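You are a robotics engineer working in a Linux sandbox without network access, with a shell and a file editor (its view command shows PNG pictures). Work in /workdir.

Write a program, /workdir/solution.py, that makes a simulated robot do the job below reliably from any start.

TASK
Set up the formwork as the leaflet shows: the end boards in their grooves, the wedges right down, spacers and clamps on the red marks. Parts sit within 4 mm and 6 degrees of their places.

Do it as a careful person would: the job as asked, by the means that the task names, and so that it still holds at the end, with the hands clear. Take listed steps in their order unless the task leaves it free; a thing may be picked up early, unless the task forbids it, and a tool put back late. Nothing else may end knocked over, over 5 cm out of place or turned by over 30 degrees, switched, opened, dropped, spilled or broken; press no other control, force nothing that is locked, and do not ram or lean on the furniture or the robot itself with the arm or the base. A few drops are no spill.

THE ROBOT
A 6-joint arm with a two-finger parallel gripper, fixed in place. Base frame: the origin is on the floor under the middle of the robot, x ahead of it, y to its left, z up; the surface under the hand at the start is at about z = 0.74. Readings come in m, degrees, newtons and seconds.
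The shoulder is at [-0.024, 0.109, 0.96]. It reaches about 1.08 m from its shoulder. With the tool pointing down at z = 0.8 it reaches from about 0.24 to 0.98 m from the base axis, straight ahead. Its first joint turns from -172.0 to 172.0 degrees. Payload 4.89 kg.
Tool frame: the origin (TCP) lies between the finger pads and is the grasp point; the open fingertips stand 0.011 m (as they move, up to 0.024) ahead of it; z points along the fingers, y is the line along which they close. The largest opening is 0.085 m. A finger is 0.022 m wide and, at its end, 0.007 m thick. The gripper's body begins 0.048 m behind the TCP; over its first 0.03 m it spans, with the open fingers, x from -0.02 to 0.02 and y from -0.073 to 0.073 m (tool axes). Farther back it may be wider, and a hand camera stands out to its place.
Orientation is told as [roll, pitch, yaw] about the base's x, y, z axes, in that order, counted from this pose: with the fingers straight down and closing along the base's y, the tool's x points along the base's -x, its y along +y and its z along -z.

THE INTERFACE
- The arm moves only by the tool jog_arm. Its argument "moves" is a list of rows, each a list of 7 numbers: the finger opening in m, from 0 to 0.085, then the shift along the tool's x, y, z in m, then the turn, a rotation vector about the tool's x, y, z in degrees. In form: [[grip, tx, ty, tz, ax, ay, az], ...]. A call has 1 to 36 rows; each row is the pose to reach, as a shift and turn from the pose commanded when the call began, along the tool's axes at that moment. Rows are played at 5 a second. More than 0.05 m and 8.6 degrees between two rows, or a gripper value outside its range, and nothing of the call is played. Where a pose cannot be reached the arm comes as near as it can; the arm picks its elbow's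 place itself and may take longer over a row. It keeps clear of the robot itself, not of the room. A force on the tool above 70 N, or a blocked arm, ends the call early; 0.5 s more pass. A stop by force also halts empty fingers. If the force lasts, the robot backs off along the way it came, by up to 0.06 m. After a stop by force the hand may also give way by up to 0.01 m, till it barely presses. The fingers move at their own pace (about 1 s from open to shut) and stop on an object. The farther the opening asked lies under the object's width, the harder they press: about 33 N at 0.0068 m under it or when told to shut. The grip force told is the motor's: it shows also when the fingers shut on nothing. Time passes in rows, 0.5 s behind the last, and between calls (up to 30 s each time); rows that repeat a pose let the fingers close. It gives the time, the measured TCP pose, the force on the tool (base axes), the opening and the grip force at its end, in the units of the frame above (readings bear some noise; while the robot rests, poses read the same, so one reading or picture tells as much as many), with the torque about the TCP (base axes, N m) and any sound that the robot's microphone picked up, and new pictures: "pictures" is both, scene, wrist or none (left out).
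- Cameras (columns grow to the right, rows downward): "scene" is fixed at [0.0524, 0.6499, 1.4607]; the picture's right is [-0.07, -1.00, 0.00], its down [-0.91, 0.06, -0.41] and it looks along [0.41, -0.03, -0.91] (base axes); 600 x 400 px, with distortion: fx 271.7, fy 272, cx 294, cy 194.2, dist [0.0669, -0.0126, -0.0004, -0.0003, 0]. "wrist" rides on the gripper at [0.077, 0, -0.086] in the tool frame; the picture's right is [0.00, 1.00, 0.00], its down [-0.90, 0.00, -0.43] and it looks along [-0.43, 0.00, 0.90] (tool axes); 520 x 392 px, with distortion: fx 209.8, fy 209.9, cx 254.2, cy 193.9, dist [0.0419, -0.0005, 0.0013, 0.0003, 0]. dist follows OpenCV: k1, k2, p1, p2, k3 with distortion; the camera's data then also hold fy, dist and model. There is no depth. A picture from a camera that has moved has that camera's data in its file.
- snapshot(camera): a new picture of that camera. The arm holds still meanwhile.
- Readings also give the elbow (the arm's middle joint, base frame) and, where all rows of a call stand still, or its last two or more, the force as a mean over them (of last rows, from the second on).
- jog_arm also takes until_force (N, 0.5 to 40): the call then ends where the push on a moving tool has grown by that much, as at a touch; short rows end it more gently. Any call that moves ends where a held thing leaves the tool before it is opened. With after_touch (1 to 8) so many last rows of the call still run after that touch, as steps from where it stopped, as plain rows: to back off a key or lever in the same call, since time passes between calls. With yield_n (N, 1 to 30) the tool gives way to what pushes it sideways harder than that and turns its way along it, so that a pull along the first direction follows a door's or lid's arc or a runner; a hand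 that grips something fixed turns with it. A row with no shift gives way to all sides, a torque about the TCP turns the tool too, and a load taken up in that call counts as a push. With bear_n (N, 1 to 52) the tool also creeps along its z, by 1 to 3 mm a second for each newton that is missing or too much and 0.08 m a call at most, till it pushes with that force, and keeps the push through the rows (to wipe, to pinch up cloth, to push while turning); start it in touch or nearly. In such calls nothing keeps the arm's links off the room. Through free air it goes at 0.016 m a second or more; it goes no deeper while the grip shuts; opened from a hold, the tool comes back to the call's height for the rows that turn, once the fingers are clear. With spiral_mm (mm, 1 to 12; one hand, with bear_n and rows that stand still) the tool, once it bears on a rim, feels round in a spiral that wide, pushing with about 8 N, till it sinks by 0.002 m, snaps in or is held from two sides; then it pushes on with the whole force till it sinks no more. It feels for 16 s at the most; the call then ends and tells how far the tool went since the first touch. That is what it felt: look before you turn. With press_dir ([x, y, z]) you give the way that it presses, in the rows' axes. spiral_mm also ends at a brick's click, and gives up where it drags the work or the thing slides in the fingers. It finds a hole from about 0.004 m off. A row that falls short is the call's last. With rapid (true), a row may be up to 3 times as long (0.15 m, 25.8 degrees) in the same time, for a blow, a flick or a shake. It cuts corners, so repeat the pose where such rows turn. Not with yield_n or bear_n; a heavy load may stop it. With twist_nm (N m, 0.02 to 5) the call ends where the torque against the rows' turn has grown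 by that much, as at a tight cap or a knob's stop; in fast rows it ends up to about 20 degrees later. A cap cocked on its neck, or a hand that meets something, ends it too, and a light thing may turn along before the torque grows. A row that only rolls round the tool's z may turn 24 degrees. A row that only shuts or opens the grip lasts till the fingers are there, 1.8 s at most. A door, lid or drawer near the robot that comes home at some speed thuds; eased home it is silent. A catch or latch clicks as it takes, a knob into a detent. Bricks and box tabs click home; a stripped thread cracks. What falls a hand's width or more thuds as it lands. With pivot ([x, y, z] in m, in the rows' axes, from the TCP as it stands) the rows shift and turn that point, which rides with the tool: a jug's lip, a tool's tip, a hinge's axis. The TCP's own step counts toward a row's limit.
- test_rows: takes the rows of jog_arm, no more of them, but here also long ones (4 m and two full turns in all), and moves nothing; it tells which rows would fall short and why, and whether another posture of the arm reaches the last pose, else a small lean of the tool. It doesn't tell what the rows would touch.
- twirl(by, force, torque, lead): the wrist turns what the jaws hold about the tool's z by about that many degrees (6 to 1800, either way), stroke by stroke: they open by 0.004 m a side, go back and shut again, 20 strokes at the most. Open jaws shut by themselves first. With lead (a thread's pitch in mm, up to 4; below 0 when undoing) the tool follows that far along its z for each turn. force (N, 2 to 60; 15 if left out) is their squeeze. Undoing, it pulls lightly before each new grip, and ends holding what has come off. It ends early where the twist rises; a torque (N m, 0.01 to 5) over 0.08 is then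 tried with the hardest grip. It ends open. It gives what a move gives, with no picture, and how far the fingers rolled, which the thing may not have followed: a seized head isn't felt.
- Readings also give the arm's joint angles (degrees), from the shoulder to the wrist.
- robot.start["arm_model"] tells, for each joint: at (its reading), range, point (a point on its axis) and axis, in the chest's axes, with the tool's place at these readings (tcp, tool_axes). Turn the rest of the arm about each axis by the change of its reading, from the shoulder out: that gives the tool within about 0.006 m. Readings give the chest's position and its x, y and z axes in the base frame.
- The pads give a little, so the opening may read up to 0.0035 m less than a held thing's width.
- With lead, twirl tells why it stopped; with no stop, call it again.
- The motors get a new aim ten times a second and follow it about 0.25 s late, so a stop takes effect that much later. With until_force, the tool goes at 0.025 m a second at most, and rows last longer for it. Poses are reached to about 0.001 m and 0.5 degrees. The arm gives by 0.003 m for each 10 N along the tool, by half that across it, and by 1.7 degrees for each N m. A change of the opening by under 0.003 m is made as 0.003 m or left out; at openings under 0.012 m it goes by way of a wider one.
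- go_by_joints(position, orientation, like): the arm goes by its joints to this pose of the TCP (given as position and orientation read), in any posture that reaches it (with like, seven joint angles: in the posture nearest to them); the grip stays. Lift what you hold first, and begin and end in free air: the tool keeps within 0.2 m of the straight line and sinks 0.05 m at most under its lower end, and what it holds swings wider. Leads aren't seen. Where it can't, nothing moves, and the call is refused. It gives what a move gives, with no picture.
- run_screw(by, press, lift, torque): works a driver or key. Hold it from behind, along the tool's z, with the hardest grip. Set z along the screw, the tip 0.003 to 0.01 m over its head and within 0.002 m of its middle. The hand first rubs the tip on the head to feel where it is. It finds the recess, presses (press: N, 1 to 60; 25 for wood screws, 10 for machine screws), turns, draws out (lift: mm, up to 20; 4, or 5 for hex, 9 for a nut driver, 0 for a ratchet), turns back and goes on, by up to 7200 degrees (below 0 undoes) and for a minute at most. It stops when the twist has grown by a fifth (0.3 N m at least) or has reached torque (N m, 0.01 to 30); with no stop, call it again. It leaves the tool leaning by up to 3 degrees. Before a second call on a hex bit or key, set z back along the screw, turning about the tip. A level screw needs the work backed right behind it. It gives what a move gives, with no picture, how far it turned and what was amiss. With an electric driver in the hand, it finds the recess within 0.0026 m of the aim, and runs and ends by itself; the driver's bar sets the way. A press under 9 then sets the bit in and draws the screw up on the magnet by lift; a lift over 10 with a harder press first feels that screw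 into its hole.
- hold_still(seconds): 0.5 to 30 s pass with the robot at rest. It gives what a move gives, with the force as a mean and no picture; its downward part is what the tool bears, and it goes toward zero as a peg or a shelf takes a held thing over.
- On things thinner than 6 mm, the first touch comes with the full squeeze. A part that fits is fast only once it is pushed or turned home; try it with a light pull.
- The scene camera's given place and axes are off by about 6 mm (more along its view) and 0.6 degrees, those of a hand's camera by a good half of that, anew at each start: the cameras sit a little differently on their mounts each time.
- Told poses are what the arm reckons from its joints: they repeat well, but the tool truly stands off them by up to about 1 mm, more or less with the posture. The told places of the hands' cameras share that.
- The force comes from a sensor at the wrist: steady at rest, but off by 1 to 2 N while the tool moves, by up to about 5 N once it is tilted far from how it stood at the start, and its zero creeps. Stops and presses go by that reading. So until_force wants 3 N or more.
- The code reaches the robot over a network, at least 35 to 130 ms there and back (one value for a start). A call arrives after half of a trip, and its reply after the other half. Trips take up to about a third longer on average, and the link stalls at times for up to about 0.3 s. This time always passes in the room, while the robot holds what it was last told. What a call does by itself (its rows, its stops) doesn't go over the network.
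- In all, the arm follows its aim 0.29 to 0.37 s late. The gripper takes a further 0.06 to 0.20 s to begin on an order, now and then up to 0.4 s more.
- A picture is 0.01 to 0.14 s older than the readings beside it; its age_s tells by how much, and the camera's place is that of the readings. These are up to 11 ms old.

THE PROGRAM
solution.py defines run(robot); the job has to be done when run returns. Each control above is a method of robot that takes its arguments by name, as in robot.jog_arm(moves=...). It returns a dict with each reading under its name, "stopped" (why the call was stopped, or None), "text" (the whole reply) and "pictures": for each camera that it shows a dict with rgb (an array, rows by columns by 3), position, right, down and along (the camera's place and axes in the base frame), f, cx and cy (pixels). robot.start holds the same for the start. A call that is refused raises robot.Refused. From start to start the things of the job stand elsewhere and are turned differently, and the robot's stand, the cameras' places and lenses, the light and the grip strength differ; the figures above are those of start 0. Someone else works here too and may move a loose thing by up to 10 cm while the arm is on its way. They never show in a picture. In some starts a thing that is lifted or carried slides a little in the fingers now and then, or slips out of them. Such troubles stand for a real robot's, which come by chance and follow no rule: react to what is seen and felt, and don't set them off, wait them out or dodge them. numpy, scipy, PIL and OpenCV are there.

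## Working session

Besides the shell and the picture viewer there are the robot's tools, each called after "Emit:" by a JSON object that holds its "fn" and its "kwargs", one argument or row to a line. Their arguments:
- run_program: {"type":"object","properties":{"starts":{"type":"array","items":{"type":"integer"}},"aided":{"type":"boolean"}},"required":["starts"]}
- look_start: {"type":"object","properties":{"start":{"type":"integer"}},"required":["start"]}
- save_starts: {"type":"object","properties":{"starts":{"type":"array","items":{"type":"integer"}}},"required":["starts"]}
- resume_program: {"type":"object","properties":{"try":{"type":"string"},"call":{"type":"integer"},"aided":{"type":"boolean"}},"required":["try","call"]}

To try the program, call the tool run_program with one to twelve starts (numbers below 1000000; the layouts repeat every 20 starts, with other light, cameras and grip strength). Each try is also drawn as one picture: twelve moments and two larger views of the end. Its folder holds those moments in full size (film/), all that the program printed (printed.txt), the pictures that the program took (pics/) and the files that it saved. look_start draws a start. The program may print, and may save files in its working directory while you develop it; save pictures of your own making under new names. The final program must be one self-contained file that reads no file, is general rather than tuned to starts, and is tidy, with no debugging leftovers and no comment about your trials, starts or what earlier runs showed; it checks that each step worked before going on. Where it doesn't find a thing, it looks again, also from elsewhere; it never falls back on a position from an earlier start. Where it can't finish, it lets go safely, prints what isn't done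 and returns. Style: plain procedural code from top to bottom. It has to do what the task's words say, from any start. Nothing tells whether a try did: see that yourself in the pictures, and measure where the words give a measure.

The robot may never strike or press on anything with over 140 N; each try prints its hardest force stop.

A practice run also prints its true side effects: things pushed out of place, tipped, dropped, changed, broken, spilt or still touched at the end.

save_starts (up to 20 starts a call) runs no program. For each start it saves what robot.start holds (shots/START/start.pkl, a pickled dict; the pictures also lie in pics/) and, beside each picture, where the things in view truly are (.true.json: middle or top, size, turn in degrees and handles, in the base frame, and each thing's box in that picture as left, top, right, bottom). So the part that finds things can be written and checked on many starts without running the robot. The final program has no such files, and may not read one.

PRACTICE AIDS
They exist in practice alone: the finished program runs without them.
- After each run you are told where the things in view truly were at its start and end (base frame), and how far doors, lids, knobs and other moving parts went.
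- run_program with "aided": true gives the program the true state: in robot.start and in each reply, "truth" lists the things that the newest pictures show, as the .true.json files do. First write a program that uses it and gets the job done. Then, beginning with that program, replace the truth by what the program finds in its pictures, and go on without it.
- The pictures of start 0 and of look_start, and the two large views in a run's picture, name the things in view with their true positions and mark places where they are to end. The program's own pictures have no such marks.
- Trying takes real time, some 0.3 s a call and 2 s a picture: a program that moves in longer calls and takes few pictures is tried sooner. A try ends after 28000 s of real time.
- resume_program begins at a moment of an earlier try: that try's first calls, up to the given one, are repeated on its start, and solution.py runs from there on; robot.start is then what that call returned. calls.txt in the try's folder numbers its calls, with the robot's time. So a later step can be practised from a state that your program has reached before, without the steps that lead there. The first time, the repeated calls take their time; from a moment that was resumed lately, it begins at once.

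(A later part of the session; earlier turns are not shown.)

```bash
cd /workdir && sed -n 55,75p runs/017_start62/trace.txt | cut -c1-200; echo; sed -n 50,68p runs/017_start66/trace.txt | cut -c1-200; echo;  sed -n 15,140p runs/017_start71/trace.txt | grep -v "lined\|steer\|taken\|=== fill" | cut -c1-190
```

```text
[428 c178 p57]   taken 22.1 39.6 [-0.3  0.1 -1.3]
[433 c180 p58]   inhand [ 0.3  0.2 -3.1][-0.   0.4 -0.1]
[435 c182 p59]   lined [ 0.  -0.1  0.1] goal ('spacer', 1) slant 18
[441 c185 p59]   steer 3 [ 0.2  0.8 -0.2][ 0.3 -0.1  0.3]
[449 c186 p59]   lower 0.3 [ 0.1 -0.6  0.1][-0.1  0.1 -0.2] [ 0.6 -0.5  0. ]
[456 c192 p61]   inspect wedge ('wedge', -1) [ 1.1  0.7 -0. ][-0.   0.   0.1]
[456 c192 p61]   inspect spacer ('spacer', 1) [ 0.3 -1.9  0. ][-0.   0.  -0.1]
[456 c192 p61] === fill ('spacer', -1)
[456 c192 p61] take spacer [243.8 -53.2  13.5] up[0.0, -0.0, 1.0] cost 4.7 grasp [-0.   0.  36.3] slant 0 22 38
[470 c198 p62] PRINT spacer: the fingers did not close on the part
[473 c200 p62] hunt [244.  -52.8] ['spacer']
[498 c210 p67]   likeliest 5 0.57 spacer [ 255.3 -125.6   13.4] up[0.0, -0.0, 1.0]
[542 c220 p72]   likeliest 5 0.61 spacer [ 255.5 -125.3   13.6] up[0.0, -0.0, 1.0]
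[562 c224 p74]   inspect spacer ('spacer', 1) [ 0.2 -1.9  0. ][-0.   0.  -0.2]
[562 c224 p74] === fill ('spacer', -1)
[562 c224 p74] take spacer [ 255.5 -125.3   13.6] up[0.0, -0.0, 1.0] cost 4.7 grasp [-0.   0.  36.3] slant 0 22 38
[578 c231 p75]   taken 22.1 40.2 [ 0.5 -0.5 -1.2]
[583 c233 p76]   inhand [ 0.2 -0.2 -2.8][-0.   0.1 -0.2]
[585 c235 p77]   lined [ 0.2  0.  -0. ] goal ('spacer', -1) slant 18
[590 c238 p77]   steer 3 [ 0.2 -0.1 -0.4][-0.1  0.3  0.3]
[598 c239 p77]   lower 0.3 [0.4 0.7 0. ][-0.1  0.1  0.3] [-0.3 -0.3  1.2]

[360 c150 p46] take spacer [ 297.6 -129.6   13.4] up[0.0, -0.0, 1.0] cost 4.8 grasp [-0.   0.  36.3] slant 0 22 38
[377 c157 p47]   taken 22.0 24.5 [ 0.2 -0.7 -1.9]
[386 c161 p49]   lined [-0.  0.  0.] goal ('spacer', 1) slant 18
[388 c162 p49]   steer 1 [-0.4 -0.2 -0. ][-0.1 -0.2 -0.1]
[396 c163 p49]   lower -0.0 [ 0.3 -0.1 -0.1][0.2 0.  0. ] [-0.5 -0.6 -0.9]
[404 c169 p51]   inspect spacer ('spacer', 1) [ 0.2 -2.4 -0. ][-0.   0.  -0.1]
[404 c169 p51] === fill ('spacer', -1)
[404 c169 p51] take spacer [265.8 -66.9  13.5] up[0.0, -0.0, 1.0] cost 5.0 grasp [-0.   0.  36.3] slant 0 22 38
[421 c175 p52] PRINT spacer: the fingers did not close on the part
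[424 c177 p52] hunt [265.9 -66.7] ['spacer']
[449 c187 p57]   likeliest 5 0.66 spacer [ 293.7 -134.4   13.3] up[0.0, 0.0, 1.0]
[495 c197 p62]   likeliest 5 0.68 spacer [ 293.5 -134.4   13.3] up[0.0, 0.0, 1.0]
[517 c201 p64]   inspect spacer ('spacer', 1) [ 0.  -2.4 -0. ][-0.   0.  -0.1]
[517 c201 p64] === fill ('spacer', -1)
[517 c201 p64] take spacer [ 293.5 -134.4   13.3] up[0.0, 0.0, 1.0] cost 4.9 grasp [-0.   0.  36.3] slant 0 22 38
[535 c208 p65]   taken 22.0 25.1 [-0.4 -0.6 -2.5]
[545 c212 p67]   lined [ 0.3 -0.3  0.2] goal ('spacer', -1) slant 18
[547 c213 p67]   steer 1 [ 0.1 -0.1  0. ][0.  0.3 0.2]
[555 c214 p67]   lower 0.1 [ 0.5  0.3 -0. ][ 0.  -0.1 -0.2] [-0.5 -0.2  0. ]

[178 c65 p24]   lower 0.2 [-0.4  0.4  0.2][ 0.1 -0.1  0. ] [-0.2 -0.7 -1.2]
[189 c71 p26]   inspect side ('side', -1) [-0.5 -1.8  0. ][-0.   0.   0.1]
[189 c71 p26] take end [278.7  82.8  34.8] up[0.0, -0.0, 1.0] cost 0.4 grasp [-0.   0.  72.5] slant 0 14.8 30.8
[204 c78 p27] STOP stopped in row 6: the held thing left the tool; the commanded pose is now the measured one [] 0.0 [-0.3, -0.5, -0.3]
[206 c78 p27] PRINT end board: the part slipped out of the fingers
[211 c81 p27] hunt [278.8  82.3] ['end']
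[236 c91 p32]   review end LOST [298.   33.7  -0.1] [  0.   -0.  175.6]
[236 c91 p32]   review spacer LOST [306.3 -30.5   0. ] [-0.   0.  -0.4]
[236 c91 p32]   likeliest 5 0.77 end [277.4  72.5   7.4] up[-0.0, 1.0, -0.0]
[291 c101 p37]   likeliest 5 0.79 end [277.4  73.7   7.4] up[-0.0, 1.0, -0.0]
[291 c101 p37]   likeliest 5 0.70 end [292.3  -0.5  23.2] up[0.0, 0.84, 0.55]
[348 c111 p42]   likeliest 5 0.70 end [291.9  -0.8  23.2] up[-0.0, -0.87, 0.49]
[348 c111 p42]   likeliest 5 0.49 spacer [ 479.  -119.6   13.5] up[-0.0, -0.0, -1.0]
[401 c121 p47]   likeliest 5 0.62 spacer [305.6 -32.6  13.5] up[0.0, -0.0, 1.0]
[439 c131 p52]   likeliest 5 0.55 spacer [306.  -31.8  13.2] up[0.0, -0.02, -1.0]
[460 c135 p54] make_room end [277.2  73.8   7.3] up[-0.0, 1.0, -0.0]
[460 c135 p54] drag end [277.2  73.8   7.3] up[-0.0, 1.0, -0.0] [  -0. -100.    0.]
[501 c140 p54] hunt [277.2  73.8] ['end']
[528 c150 p59]   review clamp LOST [392.6  18.1  -0.8] [-0.   0.  85.5]
[528 c150 p59]   likeliest 5 0.74 clamp [415.4  14.3  20.7] up[-0.0, -0.0, 1.0]
[586 c160 p64]   likeliest 5 0.80 clamp [415.6  14.1  20.7] up[-0.0, -0.0, 1.0]
[586 c160 p64]   likeliest 5 0.74 end [376.   74.    7.5] up[-0.0, 1.0, 0.0]
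[643 c170 p69]   likeliest 5 0.76 end [375.8  74.2   7.4] up[-0.0, 1.0, 0.0]
[643 c170 p69] take end [375.8  74.2   7.4] up[-0.0, 1.0, 0.0] cost 38.8 grasp [-11.2 -15.3  35. ] slant 30 69.5 85
[687 c180 p71]   inhand [-2.9  1.9 -1.2][ 0.1 -0.1  4.2]
[694 c183 p72]   lower 0.7 [ 0.7 -0.   0.7][ 0.1  0.1 -0.2] [-0.8 -0.5  2.1]
[716 c192 p75] take end [-439.5 -297.8   57.3] up[1.0, -0.0, 0.0] cost 10.9 grasp [-8.8  0.  69.5] slant 53 14.8 30.8
[737 c201 p76] STOP stopped in row 5: the held thing left the tool; the commanded pose is now the measured one [] 0.0 [-0.9, -0.4, 0.8]
[738 c201 p76] PRINT end board: the part slipped out of the fingers
[741 c203 p76] hunt [-437.9 -263.7] ['end']
[767 c213 p81]   likeliest 5 0.81 end [-439.  -300.    57.2] up[-1.0, 0.0, 0.0]
[803 c223 p86]   likeliest 5 0.80 end [-438.9 -299.7   57.3] up[-1.0, -0.0, -0.0]
[819 c227 p88] take end [-438.9 -299.7   57.3] up[-1.0, -0.0, -0.0] cost 10.9 grasp [-8.8  0.  69.5] slant 53 14.8 30.8
[842 c236 p90]   inhand [ 5.5 -0.1  0.1][-0.1 -4.5  0. ]
[856 c241 p91]   touch 7 3.4 short [ 1.5 -0.9  0.8]
[856 c241 p91]   lower 1.4 [-0.1  0.3  1.4][0.  0.2 0.1] [ 1.5 -0.9  0.8]
[865 c247 p93]   inspect end ('end', 1) [-0.6  0.5 -0. ][-0.  -0.  -0.4]
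[865 c247 p93] take end [293.2  -1.5  23.1] up[-0.0, -0.87, 0.49] cost 55.5 grasp [  0.  -17.6  35. ] slant 29 69.5 85
[876 c249 p94]   review clamp LOST [414.8  14.2  -0.4] [  -0.     0.  -110.7]
[876 c249 p94] PRINT end board: things are not where they were
[878 c250 p94] hunt [415.3  15.8] ['clamp']
[904 c260 p99]   likeliest 5 0.73 clamp [441.3 -15.1   8.6] up[0.0, -1.0, 0.04]
[945 c270 p104]   likeliest 5 0.74 clamp [440.4 -14.9   9.8] up[0.0, 1.0, -0.03]
[966 c274 p106] take end [291.5  -1.6  22.9] up[-0.0, -0.87, 0.49] cost 55.6 grasp [  0.  -17.6  35. ] slant 29 69.5 85
[996 c283 p108]   inhand [-0.   1.1  0.6][ 0.9 -0.1  0.8]
[1002 c286 p109]   lower -0.6 [-0.6  0.6  0. ][-0.1 -0.1  0.2] [ 0.7 -1.3  0.2]
[1018 c294 p112] take end [-440.2 -300.2    7.4] up[-0.0, -1.0, 0.0] cost 36.8 grasp [-8.8 15.3 35. ] slant 30 69.5 85
[1057 c307 p115]   lower 0.9 [-0.9 -0.6 -0.1][-0.1 -0.  -0. ] [-0.2 -0.3  2.8]
[1080 c316 p118] take end [-439.6 -299.7   57.3] up[-1.0, 0.0, 0.0] cost 10.8 grasp [10.2  0.  68.2] slant 45 14.8 30.8
[1101 c325 p119] STOP stopped in row 17: the held thing left the tool; the commanded pose is now the measured one ['heard: thud'] 0.0 [-0.9, -0.6, 1.7]
[1105 c325 p119] PRINT end board: the part slipped out of the fingers
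[1108 c327 p119] hunt [-168.2  -34.9] ['end']
[1135 c337 p124]   likeliest 5 0.81 end [-303.1   56.1    7.3] up[0.0, 1.0, 0.0]
[1174 c347 p129]   likeliest 5 0.79 end [-303.    56.2    7.4] up[-0.0, 1.0, -0.0]
[1192 c351 p131] take end [-303.    56.2    7.4] up[-0.0, 1.0, -0.0] cost 37.1 grasp [ -8.8 -15.3  35. ] slant 30 69.5 85
[1230 c364 p134]   lower 0.6 [-0.5 -0.3 -0.2][-0.  -0.2  0.1] [-1.1 -0.6  3.2]
[1253 c373 p137] take end [-440.1 -300.4   57.3] up[-1.0, -0.0, -0.0] cost 10.8 grasp [10.2  0.  68.2] slant 45 14.8 30.8
[1292 c387 p140]   lower -0.2 [-0.7 -0.2 -0.2][-0.1  0.2 -0.2] [-0.8 -0.7  3.3]
[1301 c393 p142]   inspect end ('end', -1) [-0.7  0.2 -0. ][ 0.  -0.  -0.3]
[1301 c393 p142] take wedge [189.3 128.8  42.3] up[0.0, -0.0, 1.0] cost 4.0 grasp [-0.  -7.  86.3] slant 0 35 51
[1336 c406 p145]   lower -0.2 [ 0.2  0.5 -0.2][ 0.3 -0.  -0.1] [ 0.5 -0.8  2.4]
[1344 c412 p147]   inspect side ('side', -1) [-0.5 -0.5  0. ][-0.   0.   0.2]
[1344 c412 p147]   inspect wedge ('wedge', 1) [ 0.1 -0.1  0. ][-0.   0.   0.1]
[1344 c412 p147] take wedge [271.9 283.6  42.8] up[0.0, 0.0, 1.0] cost 2.9 grasp [-0.  -7.  86.3] slant 0 35 51
[1379 c427 p150]   lower 0.2 [0.2 0.4 0.2][ 0.1 -0.3 -0.2] [ 0.6 -0.7  2.5]
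[1387 c433 p152]   inspect wedge ('wedge', -1) [ 0.1 -0.1  0. ][-0.  -0.  -0.2]
[1387 c433 p152] take spacer [ 331.3 -204.7   13.5] up[-0.0, 0.0, 1.0] cost 4.9 grasp [-0.   0.  36.3] slant 0 22 38
[1404 c439 p153] PRINT spacer: the fingers did not close on the part
[1408 c441 p153] hunt [ 330.6 -204. ] ['spacer']
[1428 c451 p158]   likeliest 5 0.61 spacer [ 322.4 -117.    13.4] up[0.0, -0.0, 1.0]
[1463 c461 p163]   likeliest 5 0.67 spacer [ 322.9 -116.9   13.5] up[0.0, -0.0, 1.0]
[1484 c465 p165] take spacer [ 322.9 -116.9   13.5] up[0.0, -0.0, 1.0] cost 4.9 grasp [-0.   0.  36.3] slant 0 22 38
[1522 c478 p168]   lower -0.1 [-0.   0.2 -0.1][-0.  -0.2  0.1] [ 0.  -0.5  2.3]
[1531 c484 p170]   inspect spacer ('spacer', 1) [-0.6 -1.4 -0. ][-0.  0. -0.]
[1531 c484 p170] take spacer [305.9 -32.6  13.1] up[0.0, -0.01, -1.0] cost 49.8 grasp [-16.4   0.   -2.9] slant 45 22 38
[1568 c496 p173]   lower -0.1 [ 0.1 -0.1  0.2][-0.2 -0.1 -0.1] [ 0.4 -1.1  1.4]
[1592 c505 p176] take spacer [ 340.4 -270.3   50.9] up[-1.0, -0.0, 0.0] cost 23.5 grasp [ 4.4  0.  37.4] slant 60 22 38
[1615 c513 p177] STOP stopped in row 13: the held thing left the tool; the commanded pose is now the measured one ['heard: thud'] 0.0 [-2.2, -0.6, 2.4]
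[1618 c513 p177] PRINT spacer: the part slipped out of the fingers
[1621 c515 p177] hunt [ 294.  -218.9] ['spacer']
```

```bash
cd /workdir && cat src/c_find.py src/c_more.py
```

```text
# ---------------------------------------------------------------- finding things

# Ranges of log(red / green) and log(green / blue), counted from the table's grey.
COLOURS = dict(plate=(0.45, 1.6, -0.35, 0.45), leaflet=(-0.12, 0.16, -0.1, 0.3), stand=(0.03, 0.28, 0.13, 0.56),
               rack=(0.03, 0.28, 0.13, 0.56), side=(-0.1, 0.42, 0.33, 2), end=(0.08, 0.56, -0.08, 0.28), wedge=(0.24, 0.52, 0.2, 0.7),
               spacer=(-0.07, 0.08, -0.09, 0.12), bar=(0.1, 0.4, 0.04, 0.45), pipe=(0.48, 1.1, 0.33, 1.5), clamp=(-0.07, 0.08, -0.1, 0.1))
PIXEL = 2.0
FIXED = ("plate", "wall", "leaflet")


def resting(kind, turn):
    """A part's pose when it rests on the floor, turned in a given way, with its middle over the origin."""
    shape = SHAPES[kind]
    pose = turn @ frame(-shape["middle"])
    return raised(pose, -carry(pose, shape["corners"])[:, 2].min())


# The ways in which a thing may rest: first the usual one, then those of a thing that has fallen.
UPRIGHT = np.eye(4)
ON_END = spin(y=90)
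FALLEN = dict(side=[spin(x=90), spin(x=-90)], end=[spin(x=90), ON_END], wedge=[spin(x=86.6), ON_END],
              spacer=[spin(x=90), spin(x=180)], bar=[UPRIGHT], pipe=[ON_END], clamp=[spin(x=90), spin(x=180)])
USUAL = {kind: raised(UPRIGHT, dict(bar=16.5, wedge=3).get(kind, 0)) for kind in SHAPES}


def tinted(chroma, kind):
    low, high = np.reshape(COLOURS[kind], (2, 2)).T
    return ((chroma > low) & (chroma < high)).all(-1)


def outline_from_above(kind, rest):
    """The height of a resting thing's upper outline, and that outline's points and directions."""
    shape = SHAPES[kind]
    points, along = carry(rest, shape["edge"]), shape["along"] @ rest[:3, :3].T
    if kind == "plate":
        keep = abs(points[:, 2] - MARKS[0][0, 2]) < 0.1
    elif kind == "leaflet":
        keep = (points[:, 2] < 3) & (points[:, 1] < -95)
    else:
        keep = ((shape["flanks"] @ (rest[2, :3] + 0.01)).prod(1) <= 0) & (abs(along[:, 2]) < 0.5)
        keep &= ~hidden(carry(inv(rest), (0, 0, 1e5)), shape["edge"] + 0.5 * rest[2, :3], shape["solids"])
        keep &= ~hidden(carry(inv(rest), (0, 0, 1e5)), shape["edge"], shape["solids"])
        keep &= points[:, 2] > np.percentile(points[keep, 2], 75) - 11
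    return np.median(points[keep, 2]), points[keep, :2], np.arctan2(along[keep, 1], along[keep, 0])


def edge_map(views, kind, floor, z):
    """The edges beside a kind's colour, laid on a level plane and averaged over the pictures."""
    points = np.dstack([floor, np.full(floor.shape[:2], z)])
    total, count = np.zeros((*floor.shape[:2], 2), np.float32), np.full(floor.shape[:2], 0.7, np.float32)
    for view in views:
        pixels = project(view, points).astype(np.float32)
        ray = points - camera_of(view)[:3, 3]
        seen = lookup(view["free"], pixels, cv2.INTER_NEAREST) * np.clip(-3 * ray[..., 2] / norm(ray, axis=2) - 1.4, 0, 1)
        if not seen.any():
            continue
        image = lookup(view["image"], pixels)
        dx, dy = (cv2.Sobel(image, -1, *order) / 8 / (image.mean(2, keepdims=True) + 25) for order in ((1, 0), (0, 1)))
        xx, yy, xy = (dx * dx).sum(2), (dy * dy).sum(2), (dx * dy).sum(2)
        beside = cv2.dilate(tinted(lookup(view["chroma"], pixels), kind).astype(np.uint8), np.ones((3, 3)))
        total += np.dstack([xx - yy, 2 * xy]) * (seen * beside / (xx + yy + (2 * view["grain"] + 0.03) ** 2))[..., None]
        count += seen
    return total / count[..., None]


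def guesses(kind, rest, views, area, most):
    """The likeliest poses of a thing that rests in a given way within an area (frame, x0, x1, y0, y1)."""
    ground, x0, x1, y0, y1 = area
    height, points, direction = outline_from_above(kind, rest)
    half = int(norm(points, axis=1).max() / PIXEL) + 2
    grid = np.dstack(np.meshgrid(np.arange(x0 / PIXEL - half, x1 / PIXEL + half), np.arange(y0 / PIXEL - half, y1 / PIXEL + half))) * PIXEL
    edges = edge_map(views, kind, grid @ ground[:2, :2].T + ground[:2, 3], ground[2, 3] + height)
    best, best_yaw = np.full(grid.shape[:2], -1, np.float32), np.zeros(grid.shape[:2])
    yaws = np.arange(-30, 30, 1.0) if kind == "leaflet" else np.linspace(0, 180, int(1.6 * half), endpoint=False)
    for yaw in yaws:
        cells = (points @ spin(z=yaw)[:2, :2].T / PIXEL + half).round().astype(int)
        angle = 2 * (direction + np.radians(yaw + 90))
        match = 0
        for layer, values in enumerate((np.cos(angle), np.sin(angle))):
            kernel = np.zeros((2 * half + 1,) * 2, np.float32)
            np.add.at(kernel, (cells[:, 1], cells[:, 0]), values / len(points))
            match = match + cv2.filter2D(edges[..., layer], -1, kernel, borderType=cv2.BORDER_CONSTANT)
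        best_yaw[match > best] = yaw
        best = np.maximum(best, match)
    peaks = (best == cv2.dilate(best, np.ones((7, 7)))) & (best > 0.08)
    peaks[:half], peaks[-half:], peaks[:, :half], peaks[:, -half:] = False, False, False, False
    order = np.argsort(-best[peaks])[:most]
    return [ground @ frame((*place, 0), (0, 0, yaw)) @ rest for place, yaw in zip(grid[peaks][order], best_yaw[peaks][order])]


def rate(kind, pose, views, others=()):
    """How well the pictures bear a pose out: by edges, by colour, and how many full views that rests on."""
    shape = SHAPES[kind]
    edges, colours = [], []
    for view in views:
        edges.append(support(view, kind, pose, others))
        toward = carry(inv(pose), camera_of(view)[:3, 3]) - shape["skin"]
        front = (toward * shape["facing"]).sum(1) > 0.3 * norm(toward, axis=1)
        skin = shape["skin"][front][::max(1, front.sum() // 120)]
        skin = skin[in_sight(view, kind, pose, skin, others)]
        if len(skin):
            colours.append(tinted(lookup(view["chroma"], project(view, carry(pose, skin))), kind))
    edges = np.concatenate(edges)
    if len(edges) < 15 or not colours:
        return 0.0, 0.0, 0.0
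    crisp = (shape["flanks"] == 0).all((1, 2))
    return edges.mean(), np.concatenate(colours).mean(), len(edges) / (0.6 * crisp.sum() + 0.1 * (~crisp).sum())


def facing(views, kind, pose, most=6):
    """The nearest pictures that have a thing in their frame."""
    shape = SHAPES[kind]
    points = carry(pose, shape["probes"][::len(shape["probes"]) // 20])
    worth = [lookup(view["free"], project(view, points), cv2.INTER_NEAREST).mean()
             / norm(camera_of(view)[:3, 3] - points.mean(0)) for view in views]
    return [views[index] for index in np.argsort(worth)[::-1][:most] if worth[index] > 0]


def merit(kind, pose, views, others):
    """One figure for how surely a thing has a pose."""
    edges, colour, amount = rate(kind, pose, views, others)
    return edges * min(1, colour / 0.55) * amount / (amount + 0.12)


def evidence(kind, pose, views, others=()):
    """The count of edge points that the pictures show, less those that they should show and don't."""
    return sum((support(view, kind, pose, others) - 0.35).sum() for view in views)


def half_turned(kind, pose):
    middle = frame(carry(pose, SHAPES[kind]["middle"]))
    return middle @ spin(z=180) @ inv(middle) @ pose


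def check_grooves(thing, views, margin):
    """Turns a side board's pose round if the pictures show its grooves on the other face."""
    if thing["kind"] == "side":
        others, turned = obstacles(thing), thing["pose"] @ spin(z=180)
        if evidence("side", turned, views, others) > evidence("side", thing["pose"], views, others) + margin:
            thing["pose"] = fit("side", turned, views, others, reaches=(2, 1.5))


def overlaps(kind, pose, things, depth=2.8):
    points = np.vstack([SHAPES[kind]["probes"], SHAPES[kind]["core"]])
    return gap(np.insert(carry(pose, points), 3, 0, 1), things, 0) < -depth


def on_bench(kind, pose):
    """Whether a pose lies on the bench and off the leaflet, whose print has edges of every sort."""
    middle = carry(pose, SHAPES[kind]["middle"])
    x, y, _ = carry(inv(state["plate"]["pose"]), middle)
    leaflets = [thing for thing in obstacles() if thing["kind"] == "leaflet"]
    if carry(pose, SHAPES[kind]["corners"])[:, 2].min() < state["table"] - 4:
        return False
    return abs(x) < 605 and -410 < y < 440 and not any(distance(carry(inv(each["pose"]), middle), [UNDER_SHEET]) < 10 for each in leaflets)


def candidates(kind, rest, views, area, most):
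    """Fitted poses, each with the pictures that show it, for a thing that rests in a given way."""
    known = obstacles()
    doubt = np.add(ON_TABLE, (0, 0, 3 * (kind == "wedge"), 0, 0, 0))
    reaches = (12, 8, 5, 3, 2, 1.5) if kind == "leaflet" else (3, 2, 1.5)
    for guess in guesses(kind, rest, views, area, most):
        near = facing(views, kind, guess)
        if not near or not on_bench(kind, guess) or rate(kind, guess, near, known)[1] < 0.15:
            continue
        starts = [guess] if np.allclose(rest[:3, :3], np.eye(3)) else [guess, half_turned(kind, guess)]
        pose = max((fit(kind, start, near, known, doubt, reaches=reaches) for start in starts), key=lambda each: merit(kind, each, near, known))
        if kind == "leaflet" or not overlaps(kind, pose, known):
            yield pose, near


def lacking(kind=None):
    return [thing for thing in state["things"] if thing["pose"] is None and kind in (None, thing["kind"])]


def search(views, area):
    """Gives poses to the things that lack one, the best borne out first; faint and fallen ones are only noted for a closer look."""
    found, wanted, doubtful = [], lacking(), []
    for sure, fallen in ((0.54, False), (0.4, True)):
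        for kind in filter(lacking, SHAPES):
            for rest in [resting(kind, turn) for turn in FALLEN.get(kind, ())] if fallen else [USUAL[kind]]:
                found += [[None, kind, pose, near] for pose, near in candidates(kind, rest, views, area, 6)]
        while found:
            for entry in found:
                if entry[0] is None:
                    entry[0] = merit(*entry[1:], obstacles())
            worth, kind, pose, near = max(found, key=lambda entry: entry[0])
            if worth < sure:
                break
            thing = lacking(kind)[0]
            thing["pose"] = pose
            doubtful += [thing] * (fallen and kind != "leaflet")
            found = [entry for entry in found if lacking(entry[1]) and not overlaps(entry[1], entry[2], [thing])]
            for entry in found:
                if norm(entry[2][:3, 3] - pose[:3, 3]) < SHAPES[kind]["radius"] + 100:
                    entry[0] = None
    for thing in wanted:
        if thing["pose"] is not None:
            check_grooves(thing, facing(views, thing["kind"], thing["pose"]), 0)
    for thing in doubtful:
        thing.update(last=middle_of(thing), pose=None)
    return doubtful


def middle_of(thing):
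    return carry(thing["pose"], SHAPES[thing["kind"]]["middle"])


def lose(thing):
    thing.update(last=middle_of(thing), pose=None, place=None, searches=0)


def review(views, within=350):
    """Refits the loose things that some pictures show well; those that are gone lose their pose."""
    for thing in obstacles():
        kind, pose, others = thing["kind"], thing["pose"], obstacles(thing)
        near = [view for view in facing(views, kind, pose) if norm(camera_of(view)[:3, 3] - pose[:3, 3]) < within]
        if kind in FIXED or thing["place"] or not near or rate(kind, pose, near, others)[2] < 0.3:
            continue
        height = 2 if kind == "wedge" and len(near) > 2 else 0.15
        thing["pose"] = fit(kind, pose, near, others, (2, 2, height, 0.02, 0.02, 2), reaches=(4, 3, 2, 1.5))
        check_grooves(thing, near, 8)
        if merit(kind, thing["pose"], near, others) < 0.3:
            lose(thing)




# ---------------------------------------------------------------- finding a part that lies any way

SPHERE = Rotation.random(150, 0).apply((0, 0, 1))


def fresh_edges(view, kind):
    """A picture's edge map, kept only beside a kind's colour, off the edges of known things and off all print and gloss."""
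    keep = cv2.dilate(tinted(view["chroma"], kind).astype(np.uint8), np.ones((5, 5))) & view["free"]
    for thing in obstacles():
        _, pixels, normal = edges_in(view, thing["kind"], thing["pose"], obstacles(thing))
        along = normal[:, ::-1] * (-2.5, 2.5)
        cv2.polylines(keep, list(np.stack([pixels - along, pixels + along], 1).round().astype(np.int32)), False, 0, 2)
        if thing["kind"] in ("leaflet", "clamp"):
            for piece in SHAPES[thing["kind"]]["pieces"]:
                blank(dict(view, free=keep), carry(thing["pose"], piece), 4)
    return view["grid"] * keep[..., None]


def agreement(view, edges, points, along):
    """How well an edge map bears out lines that run through some points in space."""
    pixels = project(view, points)
    x, y = np.moveaxis(project(view, points + along) - pixels, -1, 0)
    found = lookup(edges, pixels)
    return (found[..., 0] * (y * y - x * x) - found[..., 1] * 2 * x * y) / (x * x + y * y + 0.02)


def strokes(view, edges):
    """The straight stretches of an edge map, each as the rays to its two ends."""
    found = [cv2.createLineSegmentDetector(cv2.LSD_REFINE_STD, 0.9, 0.6, 1.2).detect(layer.astype(np.uint8))[0]
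             for layer in (view["image"][..., 0], view["image"][..., 2])]
    ends = np.concatenate([np.zeros((1, 1, 4))] + [each for each in found if each is not None]).reshape(-1, 2, 2)
    strength = norm(lookup(edges, np.linspace(ends[:, 0], ends[:, 1], 9, axis=1)), axis=2).mean(1)
    worth = strength * norm(ends[:, 1] - ends[:, 0], axis=1)
    lens = np.vstack([np.c_[np.diag(view["focal"]), view["centre"]], (0, 0, 1)])
    flat = cv2.undistortPoints(ends[np.argsort(-worth)[:80]].reshape(-1, 1, 2), lens, np.array(view["dist"], float))
    return np.insert(flat.reshape(-1, 2, 2), 2, 1, 2) @ camera_of(view)[:3, :3].T


def lines_in_space(views, maps, spot, most):
    """The ends of straight edges near a spot that several pictures agree on, the best first."""
    seen = [(camera_of(view)[:3, 3], strokes(view, edges)) for view, edges in zip(views, maps)]
    lines = []
    for (eye, rays), (other_eye, other_rays) in permutations(seen, 2):
        normal = np.cross(other_rays[:, 0], other_rays[:, 1])
        depth = normal @ (other_eye - eye) / (rays @ normal.T + 1e-12)
        ends = (eye + rays[:, :, None] * depth[..., None]).transpose(0, 2, 1, 3)
        toward = ends.mean(2) - other_eye
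        between = (np.cross(other_rays[:, 0], toward) * np.cross(toward, other_rays[:, 1])).sum(2) > 0
        lines.append(ends[between & (depth > 0).all(1) & (ends[..., 2] > state["table"] + 3).all(2) & (norm(ends - spot, axis=3) < 330).all(2)])
    lines = np.concatenate(lines)
    lines = lines[norm(lines[:, 1] - lines[:, 0], axis=1) > 12]
    for leaflet in [thing for thing in obstacles() if thing["kind"] == "leaflet"]:
        lines = lines[distance(carry(inv(leaflet["pose"]), lines.mean(1)), [UNDER_SHEET]) > 10][:30000]
    if not len(lines):
        return []
    length = norm(lines[:, 1] - lines[:, 0], axis=1)
    points, along = np.linspace(lines[:, 0], lines[:, 1], 9, axis=1), (lines[:, 1] - lines[:, 0]) / length[:, None]
    worth = np.mean([agreement(view, edges, points, along[:, None]).mean(1).clip(0, 0.7) for view, edges in zip(views, maps)], axis=0)
    worth *= length.clip(0, 100) ** 0.3
    best = []
    while len(best) < most and worth.max() > 0:
        index = worth.argmax()
        best.append(lines[index])
        worth[(norm(np.cross(lines - lines[index, 0], along[index]), axis=2) < 6).all(1)] = 0
        worth[index] = 0
    return best


@cache
def outlines_of(kind):
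    """For each direction of view, the indices of some edge points and some skin points that it shows."""
    shape, edges, skins = SHAPES[kind], [], []
    for direction in SPHERE:
        shown = ((shape["flanks"] @ direction).prod(1) <= 0) & ~hidden(direction * 1e4, shape["edge"], shape["solids"])
        front = (shape["facing"] @ direction > 0.05) & ~hidden(direction * 1e4, shape["skin"], shape["solids"])
        for table, indices, count in ((edges, np.flatnonzero(shown), 40), (skins, np.flatnonzero(front), 12)):
            table.append(indices[np.linspace(0, len(indices) - 1, count).astype(int)])
    return np.array(edges), np.array(skins)


def rough_merit(kind, poses, views, maps):
    """A quick figure for each of many poses, from edge maps and colour."""
    shape, turns, places = SHAPES[kind], poses[:, :3, :3].transpose(0, 2, 1), poses[:, None, :3, 3]
    edges, colour = 0, 0
    for view, picture in zip(views, maps):
        toward = (turns @ (camera_of(view)[:3, 3] - poses[:, :3, 3])[..., None])[..., 0] - shape["middle"]
        outline, skin = (table[(toward @ SPHERE.T).argmax(1)] for table in outlines_of(kind))
        edges += agreement(view, picture, shape["edge"][outline] @ turns + places, shape["along"][outline] @ turns).mean(1)
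        colour += lookup(tinted(view["chroma"], kind).astype(np.float32), project(view, shape["skin"][skin] @ turns + places)).mean(1)
    sunk = (shape["corners"] @ turns + places)[..., 2].min(1) < state["table"] - 4
    return edges * (0.3 + colour / len(views)) * ~sunk


def many_frames(shifts, turns):
    poses = np.tile(np.eye(4), (len(shifts), 1, 1))
    poses[:, :3, :3], poses[:, :3, 3] = turns.as_matrix(), shifts
    return poses


def poses_along(kind, line, count, dice):
    """Random poses in which an edge of a part lies on a line."""
    shape, length = SHAPES[kind], norm(line[1] - line[0])
    reach = shape["along"] * 0.4 * min(length, 2 * shape["half"].max())
    roomy = np.flatnonzero((distance(shape["edge"] + reach, shape["solids"]) < 1) & (distance(shape["edge"] - reach, shape["solids"]) < 1))
    if not len(roomy):
        return np.zeros((0, 4, 4))
    chosen, direction = dice.choice(roomy, count), (line[1] - line[0]) / length
    halfway = shape["along"][chosen] * dice.choice(BOTH, (count, 1)) + direction
    turns = (Rotation.from_rotvec(direction * dice.uniform(0, 2 * np.pi, (count, 1)))
             * Rotation.from_rotvec(np.pi * halfway / norm(halfway, axis=1, keepdims=True)))
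    return many_frames(line.mean(0) - turns.apply(shape["edge"][chosen]), turns)


def distinct(kind, poses, worth, most):
    """The best of some poses that differ from each other and clear the known things."""
    shape, best = SHAPES[kind], []
    centres = poses[:, :3, :3] @ shape["middle"] + poses[:, :3, 3]
    spans = np.einsum("nij,j,nkj->nik", poses[:, :3, :3], shape["half"], poses[:, :3, :3])
    worth = worth.copy()
    for _ in range(8 * most):
        index = worth.argmax()
        if len(best) == most or worth[index] <= 0:
            break
        if not overlaps(kind, poses[index], obstacles(), 6):
            best.append(poses[index])
        apart = norm(centres - centres[index], axis=1)
        worth[apart < shape["radius"]] *= 0.9
        worth[apart + norm(spans - spans[index], axis=(1, 2)) < 7] = 0
    return best


def rough_poses(kind, views, spot):
    """Rough poses for a part that may lie any way near a spot, found from its straight edges."""
    dice = np.random.default_rng(0)
    maps = [fresh_edges(view, kind) for view in views]
    blurred = [cv2.GaussianBlur(edges, (0, 0), 1.6) for edges in maps]
    batches = [poses_along(kind, line, 4000, dice) for line in lines_in_space(views, maps, spot, 12)]
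    middle, angle = frame(SHAPES[kind]["middle"]), (1 / SHAPES[kind]["half"][[[1, 2], [0, 2], [0, 1]]].max(1)).clip(0, 0.05)
    for most, step in ((40, 2.5), (20, 1.5), (8, 0)):
        batches = [batch for batch in batches if len(batch)]
        if not batches:
            return []
        best = distinct(kind, np.concatenate(batches), np.concatenate([rough_merit(kind, batch, views, blurred) for batch in batches]), most)
        batches = [pose @ middle @ many_frames(dice.normal(0, step, (250, 3)), Rotation.from_rotvec(dice.normal(0, step, (250, 3)) * angle))
                   @ inv(middle) for pose in best]
    return best


def any_way(kind, views, spot, hints):
    """Fitted poses for a part that may lie any way near a spot."""
    known, middle = obstacles(), frame(SHAPES[kind]["middle"])
    fits = [fit(kind, pose, views, known, ANY_WAY, reaches=(4, 3, 2, 1.5)) for pose in hints + rough_poses(kind, views, spot)]
    if fits:
        top = max(fits, key=lambda pose: merit(kind, pose, views, known))
        fits += [fit(kind, top @ middle @ turn @ inv(middle), views, known, ANY_WAY, reaches=(4, 3, 2, 1.5))
                 for turn in (spin(x=180), spin(y=180), spin(z=180), spin(x=90), spin(x=-90))]
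    return [pose for pose in fits if on_bench(kind, pose) and not overlaps(kind, pose, known)]
```

```bash
cd /workdir && cat src/b_vision.py; grep -l "LOST" runs/017_*/trace.txt
```

```text
# ---------------------------------------------------------------- pictures

def make_view(picture, tool=None, opening=None):
    """Prepares a picture; those of the hand camera come with the tool's pose and the opening."""
    told = np.eye(4)
    told[:3, :3] = Rotation.from_matrix(np.c_[picture["right"], picture["down"], picture["along"]]).as_matrix()
    told[:3, 3] = np.array(picture["position"]) * 1000
    image = cv2.GaussianBlur(picture["rgb"].astype(np.float32), (0, 0), 0.7)
    view = dict(told=told, tool=tool, image=image, focal=np.array([picture["f"], picture.get("fy", picture["f"])]),
                centre=np.array([picture["cx"], picture["cy"]]), dist=picture.get("dist", np.zeros(5)))
    level = image.mean(2) + 25
    dx, dy = (cv2.Sobel(image, -1, *order) / 8 / level[..., None] for order in ((1, 0), (0, 1)))
    xx, yy, xy = (dx * dx).sum(2), (dy * dy).sum(2), (dx * dy).sum(2)
    view["grain"] = float(np.sqrt(np.percentile(xx + yy, 30)))
    view["grid"] = np.dstack([xx - yy, 2 * xy]) / (xx + yy + (2 * view["grain"] + 0.025) ** 2)[..., None]
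    view["free"] = np.zeros(level.shape, np.uint8)
    view["free"][4:-4, 4:-4] = 1
    if tool is not None:
        for piece in hand_pieces(opening):
            blank(view, carry(tool, piece), 5)
    chroma = -np.diff(np.log(image + 6), axis=2)
    grey = (abs(chroma) < 0.2).all(2) & (view["free"] > 0)
    view["chroma"] = chroma - (np.median(chroma[grey], axis=0) if grey.any() else 0)
    return view


def camera_of(view):
    return view["told"] if view["tool"] is None else view["told"] @ state["mount"]


def project(view, points):
    """The pixels of points; those behind or far beside the camera fall outside the picture."""
    local = carry(inv(camera_of(view)), points)
    x, y = np.moveaxis(local[..., :2] / np.maximum(local[..., 2:], 1), -1, 0).clip(-30, 30)
    square = np.minimum(x * x + y * y, 3.5)
    k1, k2, p1, p2, k3 = view["dist"]
    radial = 1 + square * (k1 + square * (k2 + square * k3))
    bent = np.stack([x * radial + 2 * p1 * x * y + p2 * (square + 2 * x * x),
                     y * radial + p1 * (square + 2 * y * y) + 2 * p2 * x * y], -1)
    return np.where(local[..., 2:] > 1, bent * view["focal"] + view["centre"], -1e4)


def blank(view, corners, margin):
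    """Leaves what a convex piece covers out of a picture."""
    pixels = project(view, corners)
    pixels = pixels[pixels[:, 0] > -9e3]
    if len(pixels):
        outline = cv2.convexHull(pixels.round().astype(np.int32))
        cv2.fillConvexPoly(view["free"], outline, 0)
        cv2.polylines(view["free"], [outline], True, 0, 2 * margin)


def lookup(image, pixels, method=cv2.INTER_LINEAR):
    pixels = np.asarray(pixels, np.float32)
    if pixels.ndim == 2:
        return lookup(image, pixels[None], method)[0]
    return cv2.remap(image, pixels, None, method)


def hidden(eye, points, solids):
    """Which points a solid hides from the eye."""
    covered = np.zeros(len(points), bool)
    for planes in solids:
        near = planes[:, :3] @ eye + planes[:, 3] + 0.3
        far = points @ planes[:, :3].T + planes[:, 3] + 0.3
        share = near / np.where(near == far, 1e-9, near - far)
        enter = np.where((near > 0) & (far <= 0), share, 0).max(1)
        leave = np.where((near <= 0) & (far > 0), share, 1).min(1)
        covered |= (enter < leave) & ~((near > 0) & (far > 0)).any(1)
    return covered


def in_sight(view, kind, pose, points, others):
    """The indices of those points of a thing, given in its own frame, that a picture shows."""
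    shape, eye = SHAPES[kind], camera_of(view)[:3, 3]
    world = carry(pose, points)
    seen = np.flatnonzero(lookup(view["free"], project(view, world), cv2.INTER_NEAREST))
    if len(seen):
        seen = seen[~hidden(carry(inv(pose), eye), points[seen], shape["solids"])]
    ray = carry(pose, shape["middle"]) - eye
    for other in others:
        body = SHAPES[other["kind"]]
        aside = carry(other["pose"], body["middle"]) - eye
        share = np.clip(aside @ ray / (ray @ ray), 0, 1)
        if len(seen) and norm(aside - share * ray) < body["radius"] + shape["radius"]:
            back = inv(other["pose"])
            seen = seen[~hidden(carry(back, eye), carry(back, world[seen]), body["solids"])]
    return seen


def edges_in(view, kind, pose, others):
    """A thing's visible edge points, with their pixels and the edges' normals in the picture."""
    shape = SHAPES[kind]
    toward = carry(inv(pose), camera_of(view)[:3, 3]) - shape["edge"]
    outline = np.flatnonzero(np.einsum("nij,nj->ni", shape["flanks"], toward).prod(1) <= 0)
    seen = outline[in_sight(view, kind, pose, shape["edge"][outline], others)]
    points = carry(pose, shape["edge"][seen])
    pixels = project(view, points)
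    along = project(view, points + shape["along"][seen] @ pose[:3, :3].T) - pixels
    length = norm(along, axis=1)
    clear = length * norm(toward[seen], axis=1) > 0.25 * view["focal"][0]
    return points[clear], pixels[clear], along[clear][:, ::-1] * (-1, 1) / length[clear, None]


def measure(view, kind, pose, others, reach):
    """Rows of (point, pixels per mm across the edge, pixels to the picture's edge, weight)."""
    points, pixels, normal = edges_in(view, kind, pose, others)
    if not len(points):
        return np.zeros((0, 8))
    steps = np.arange(-reach - 1, reach + 1.01, 0.5)
    line = pixels[:, None] + steps[:, None] * normal[:, None]
    profile = np.mean([lookup(view["image"], line + s * normal[:, None, ::-1] * (-1, 1), cv2.INTER_CUBIC) for s in (-1, 0, 1)], axis=0)
    slope = norm(profile[:, 2:] - profile[:, :-2], axis=2)
    before, here, after, steps = slope[:, :-2], slope[:, 1:-1], slope[:, 2:], steps[2:-2]
    strength = here / (profile[:, 2:-2].mean(2) + 25)
    peak = (here > before) & (here >= after) & (strength > view["grain"] + 0.012)
    worth = peak * np.sqrt(strength.clip(0, 0.3)) * np.exp(-1.5 * (steps / reach) ** 2)
    best = np.arange(len(points)), worth.argmax(1)
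    across = steps[best[1]] + 0.25 * (before[best] - after[best]) / np.minimum(before[best] - 2 * here[best] + after[best], -1e-6)
    gain = np.stack([((project(view, points + unit) - pixels) * normal).sum(1) for unit in np.eye(3)], 1)
    weight = np.minimum(strength[best] / (4 * view["grain"] + 0.08), 1)
    return np.c_[points, gain, across, weight][peak[best]]


def levers(rows, pivot):
    """How the edges move in the picture as a thing shifts along and turns about a frame's axes."""
    gain, axes = rows[:, 3:6], pivot[:3, :3]
    return np.c_[gain @ axes, np.radians(np.cross(rows[:, :3] - pivot[:3, 3], gain) @ axes)]


def settle(slopes, rows, so_far, doubt, reach):
    """One robust least squares step; the changes so far are held back by how much they are in doubt."""
    prior = 1 / np.square(doubt)
    step = np.zeros(len(prior))
    for scale in (0.6, 0.4, 0.3, 0.2):
        weight = rows[:, 7] / (1 + ((rows[:, 6] - slopes @ step) / (scale * reach)) ** 2)
        step = np.linalg.solve((slopes.T * weight) @ slopes + np.diag(prior), slopes.T @ (weight * rows[:, 6]) - prior * so_far)
    return step


ON_TABLE = (20, 20, 0.15, 0.02, 0.02, 10)
ANY_WAY = (5, 5, 5, 5, 5, 5)


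def fit(kind, pose, views, others=(), doubt=ON_TABLE, pivot=None, reaches=(5, 3, 2, 1.5)):
    """Moves a pose, about a pivot frame, till the thing's edges lie on those in the pictures."""
    if pivot is None:
        pivot = frame(carry(pose, SHAPES[kind]["middle"]))
    start, change = inv(pivot) @ pose, np.zeros(6)
    for reach in reaches:
        rows = np.vstack([measure(view, kind, pose, others, reach) for view in views])
        change += settle(levers(rows, shifted(pivot, pivot[:3, :3] @ change[:3])), rows, change, doubt, reach)
        pose = pivot @ frame(change[:3], change[3:]) @ start
    return pose


def fit_held(kind, pose, view, pads, doubt, reaches):
    """Like fit(), between the pads. Edges that run along the pads say nothing sure of a slide between them."""
    start, change = inv(pads) @ pose, np.zeros(6)
    for reach in reaches:
        rows = measure(view, kind, pose, (), reach)
        slopes = levers(rows, shifted(pads, pads[:3, :3] @ change[:3]))
        slopes[abs(slopes[:, 1]) > 0.6 * norm(slopes[:, :3], axis=1), ::2] *= 0.1
        change += settle(slopes, rows, change, doubt, reach)
        pose = pads @ frame(change[:3], change[3:]) @ start
    return pose


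def held_evidence(kind, pose, view):
    """Like evidence(), between the pads, where the few edges that run across them say the most."""
    values, across = support(view, kind, pose) - 0.35, abs(edges_in(view, kind, pose, ())[2][:, 0]) < 0.6
    return values[across].sum() * SHAPES[kind]["step"] / 3 + 8 * values[~across].sum() / (len(values) - across.sum() + 5)


def rows_from_afar(view, pose):
    """Rows like those of measure() for a plate that may lie many pixels off in a picture."""
    fits = [fit("plate", shifted(pose, (x, y, 0)), [view], (), (10, 10, 10, 0.2, 0.2, 1), reaches=(4, 3, 2))
            for x in (-7, 0, 7) for y in (-7, 0, 7)]
    seen = max(fits, key=lambda each: support(view, "plate", each).sum())
    rows = measure(view, "plate", seen, (), 2)
    rows[:, 6] += (rows[:, 3:6] * (rows[:, :3] - carry(pose @ inv(seen), rows[:, :3]))).sum(1)
    return rows


def calibrate(plate, views):
    """Finds the hand camera's true place on its mount together with the plate's pose."""
    change, start = np.zeros(12), plate["pose"]
    doubt = (20, 20, 3, 0.05, 0.05, 5, 4, 4, 4, 0.5, 0.5, 0.5)
    for reach in (20, 10, 3, 2, 1.5, 1.5):
        rows = [rows_from_afar(view, plate["pose"]) if reach > 5 else measure(view, "plate", plate["pose"], (), reach) for view in views]
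        slopes = np.vstack([np.c_[levers(part, plate["pose"]), -levers(part, camera_of(view))] for part, view in zip(rows, views)])
        change += settle(slopes, np.vstack(rows), change, doubt, reach)
        plate["pose"] = start @ frame(change[:3], change[3:6])
        state["mount"] = frame(change[6:9], change[9:])


def reading_bias(views):
    """The constant level shift between the tool's readings and the frame in which the camera's places are told."""
    slopes = np.vstack([np.c_[view["tool"][:3, :3], np.eye(3, 2)] for view in views])
    seen = np.concatenate([view["told"][:3, 3] - view["tool"][:3, 3] for view in views])
    return np.r_[np.linalg.lstsq(slopes, seen, rcond=None)[0][3:], 0]


def drift(view, things, others):
    """The small move that lays things of known pose on their edges in one picture."""
    pivot = frame((*view["tool"][:2, 3], state["table"] + RIM))
    change, move = np.zeros(6), np.eye(4)
    for reach in (3, 2, 1.5):
        moved = [dict(kind=thing["kind"], pose=move @ thing["pose"]) for thing in things]
        rows = np.vstack([measure(view, thing["kind"], thing["pose"], [*others, *(each for each in moved if each is not thing)], reach)
                          for thing in moved])
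        change += settle(levers(rows, pivot), rows, change, (0.5, 0.5, 0.15, 0.02, 0.02, 0.15), reach)
        move = pivot @ frame(change[:3], change[3:]) @ inv(pivot)
    return move


def support(view, kind, pose, others=()):
    """For each visible edge point, how clearly the picture has such an edge there (-1 to 1)."""
    _, pixels, normal = edges_in(view, kind, pose, others)
    if not len(pixels):
        return np.zeros(0)
    x, y = normal.T
    return (lookup(view["grid"], pixels) * np.c_[x * x - y * y, 2 * x * y]).sum(1)


runs/017_start71/trace.txt
```

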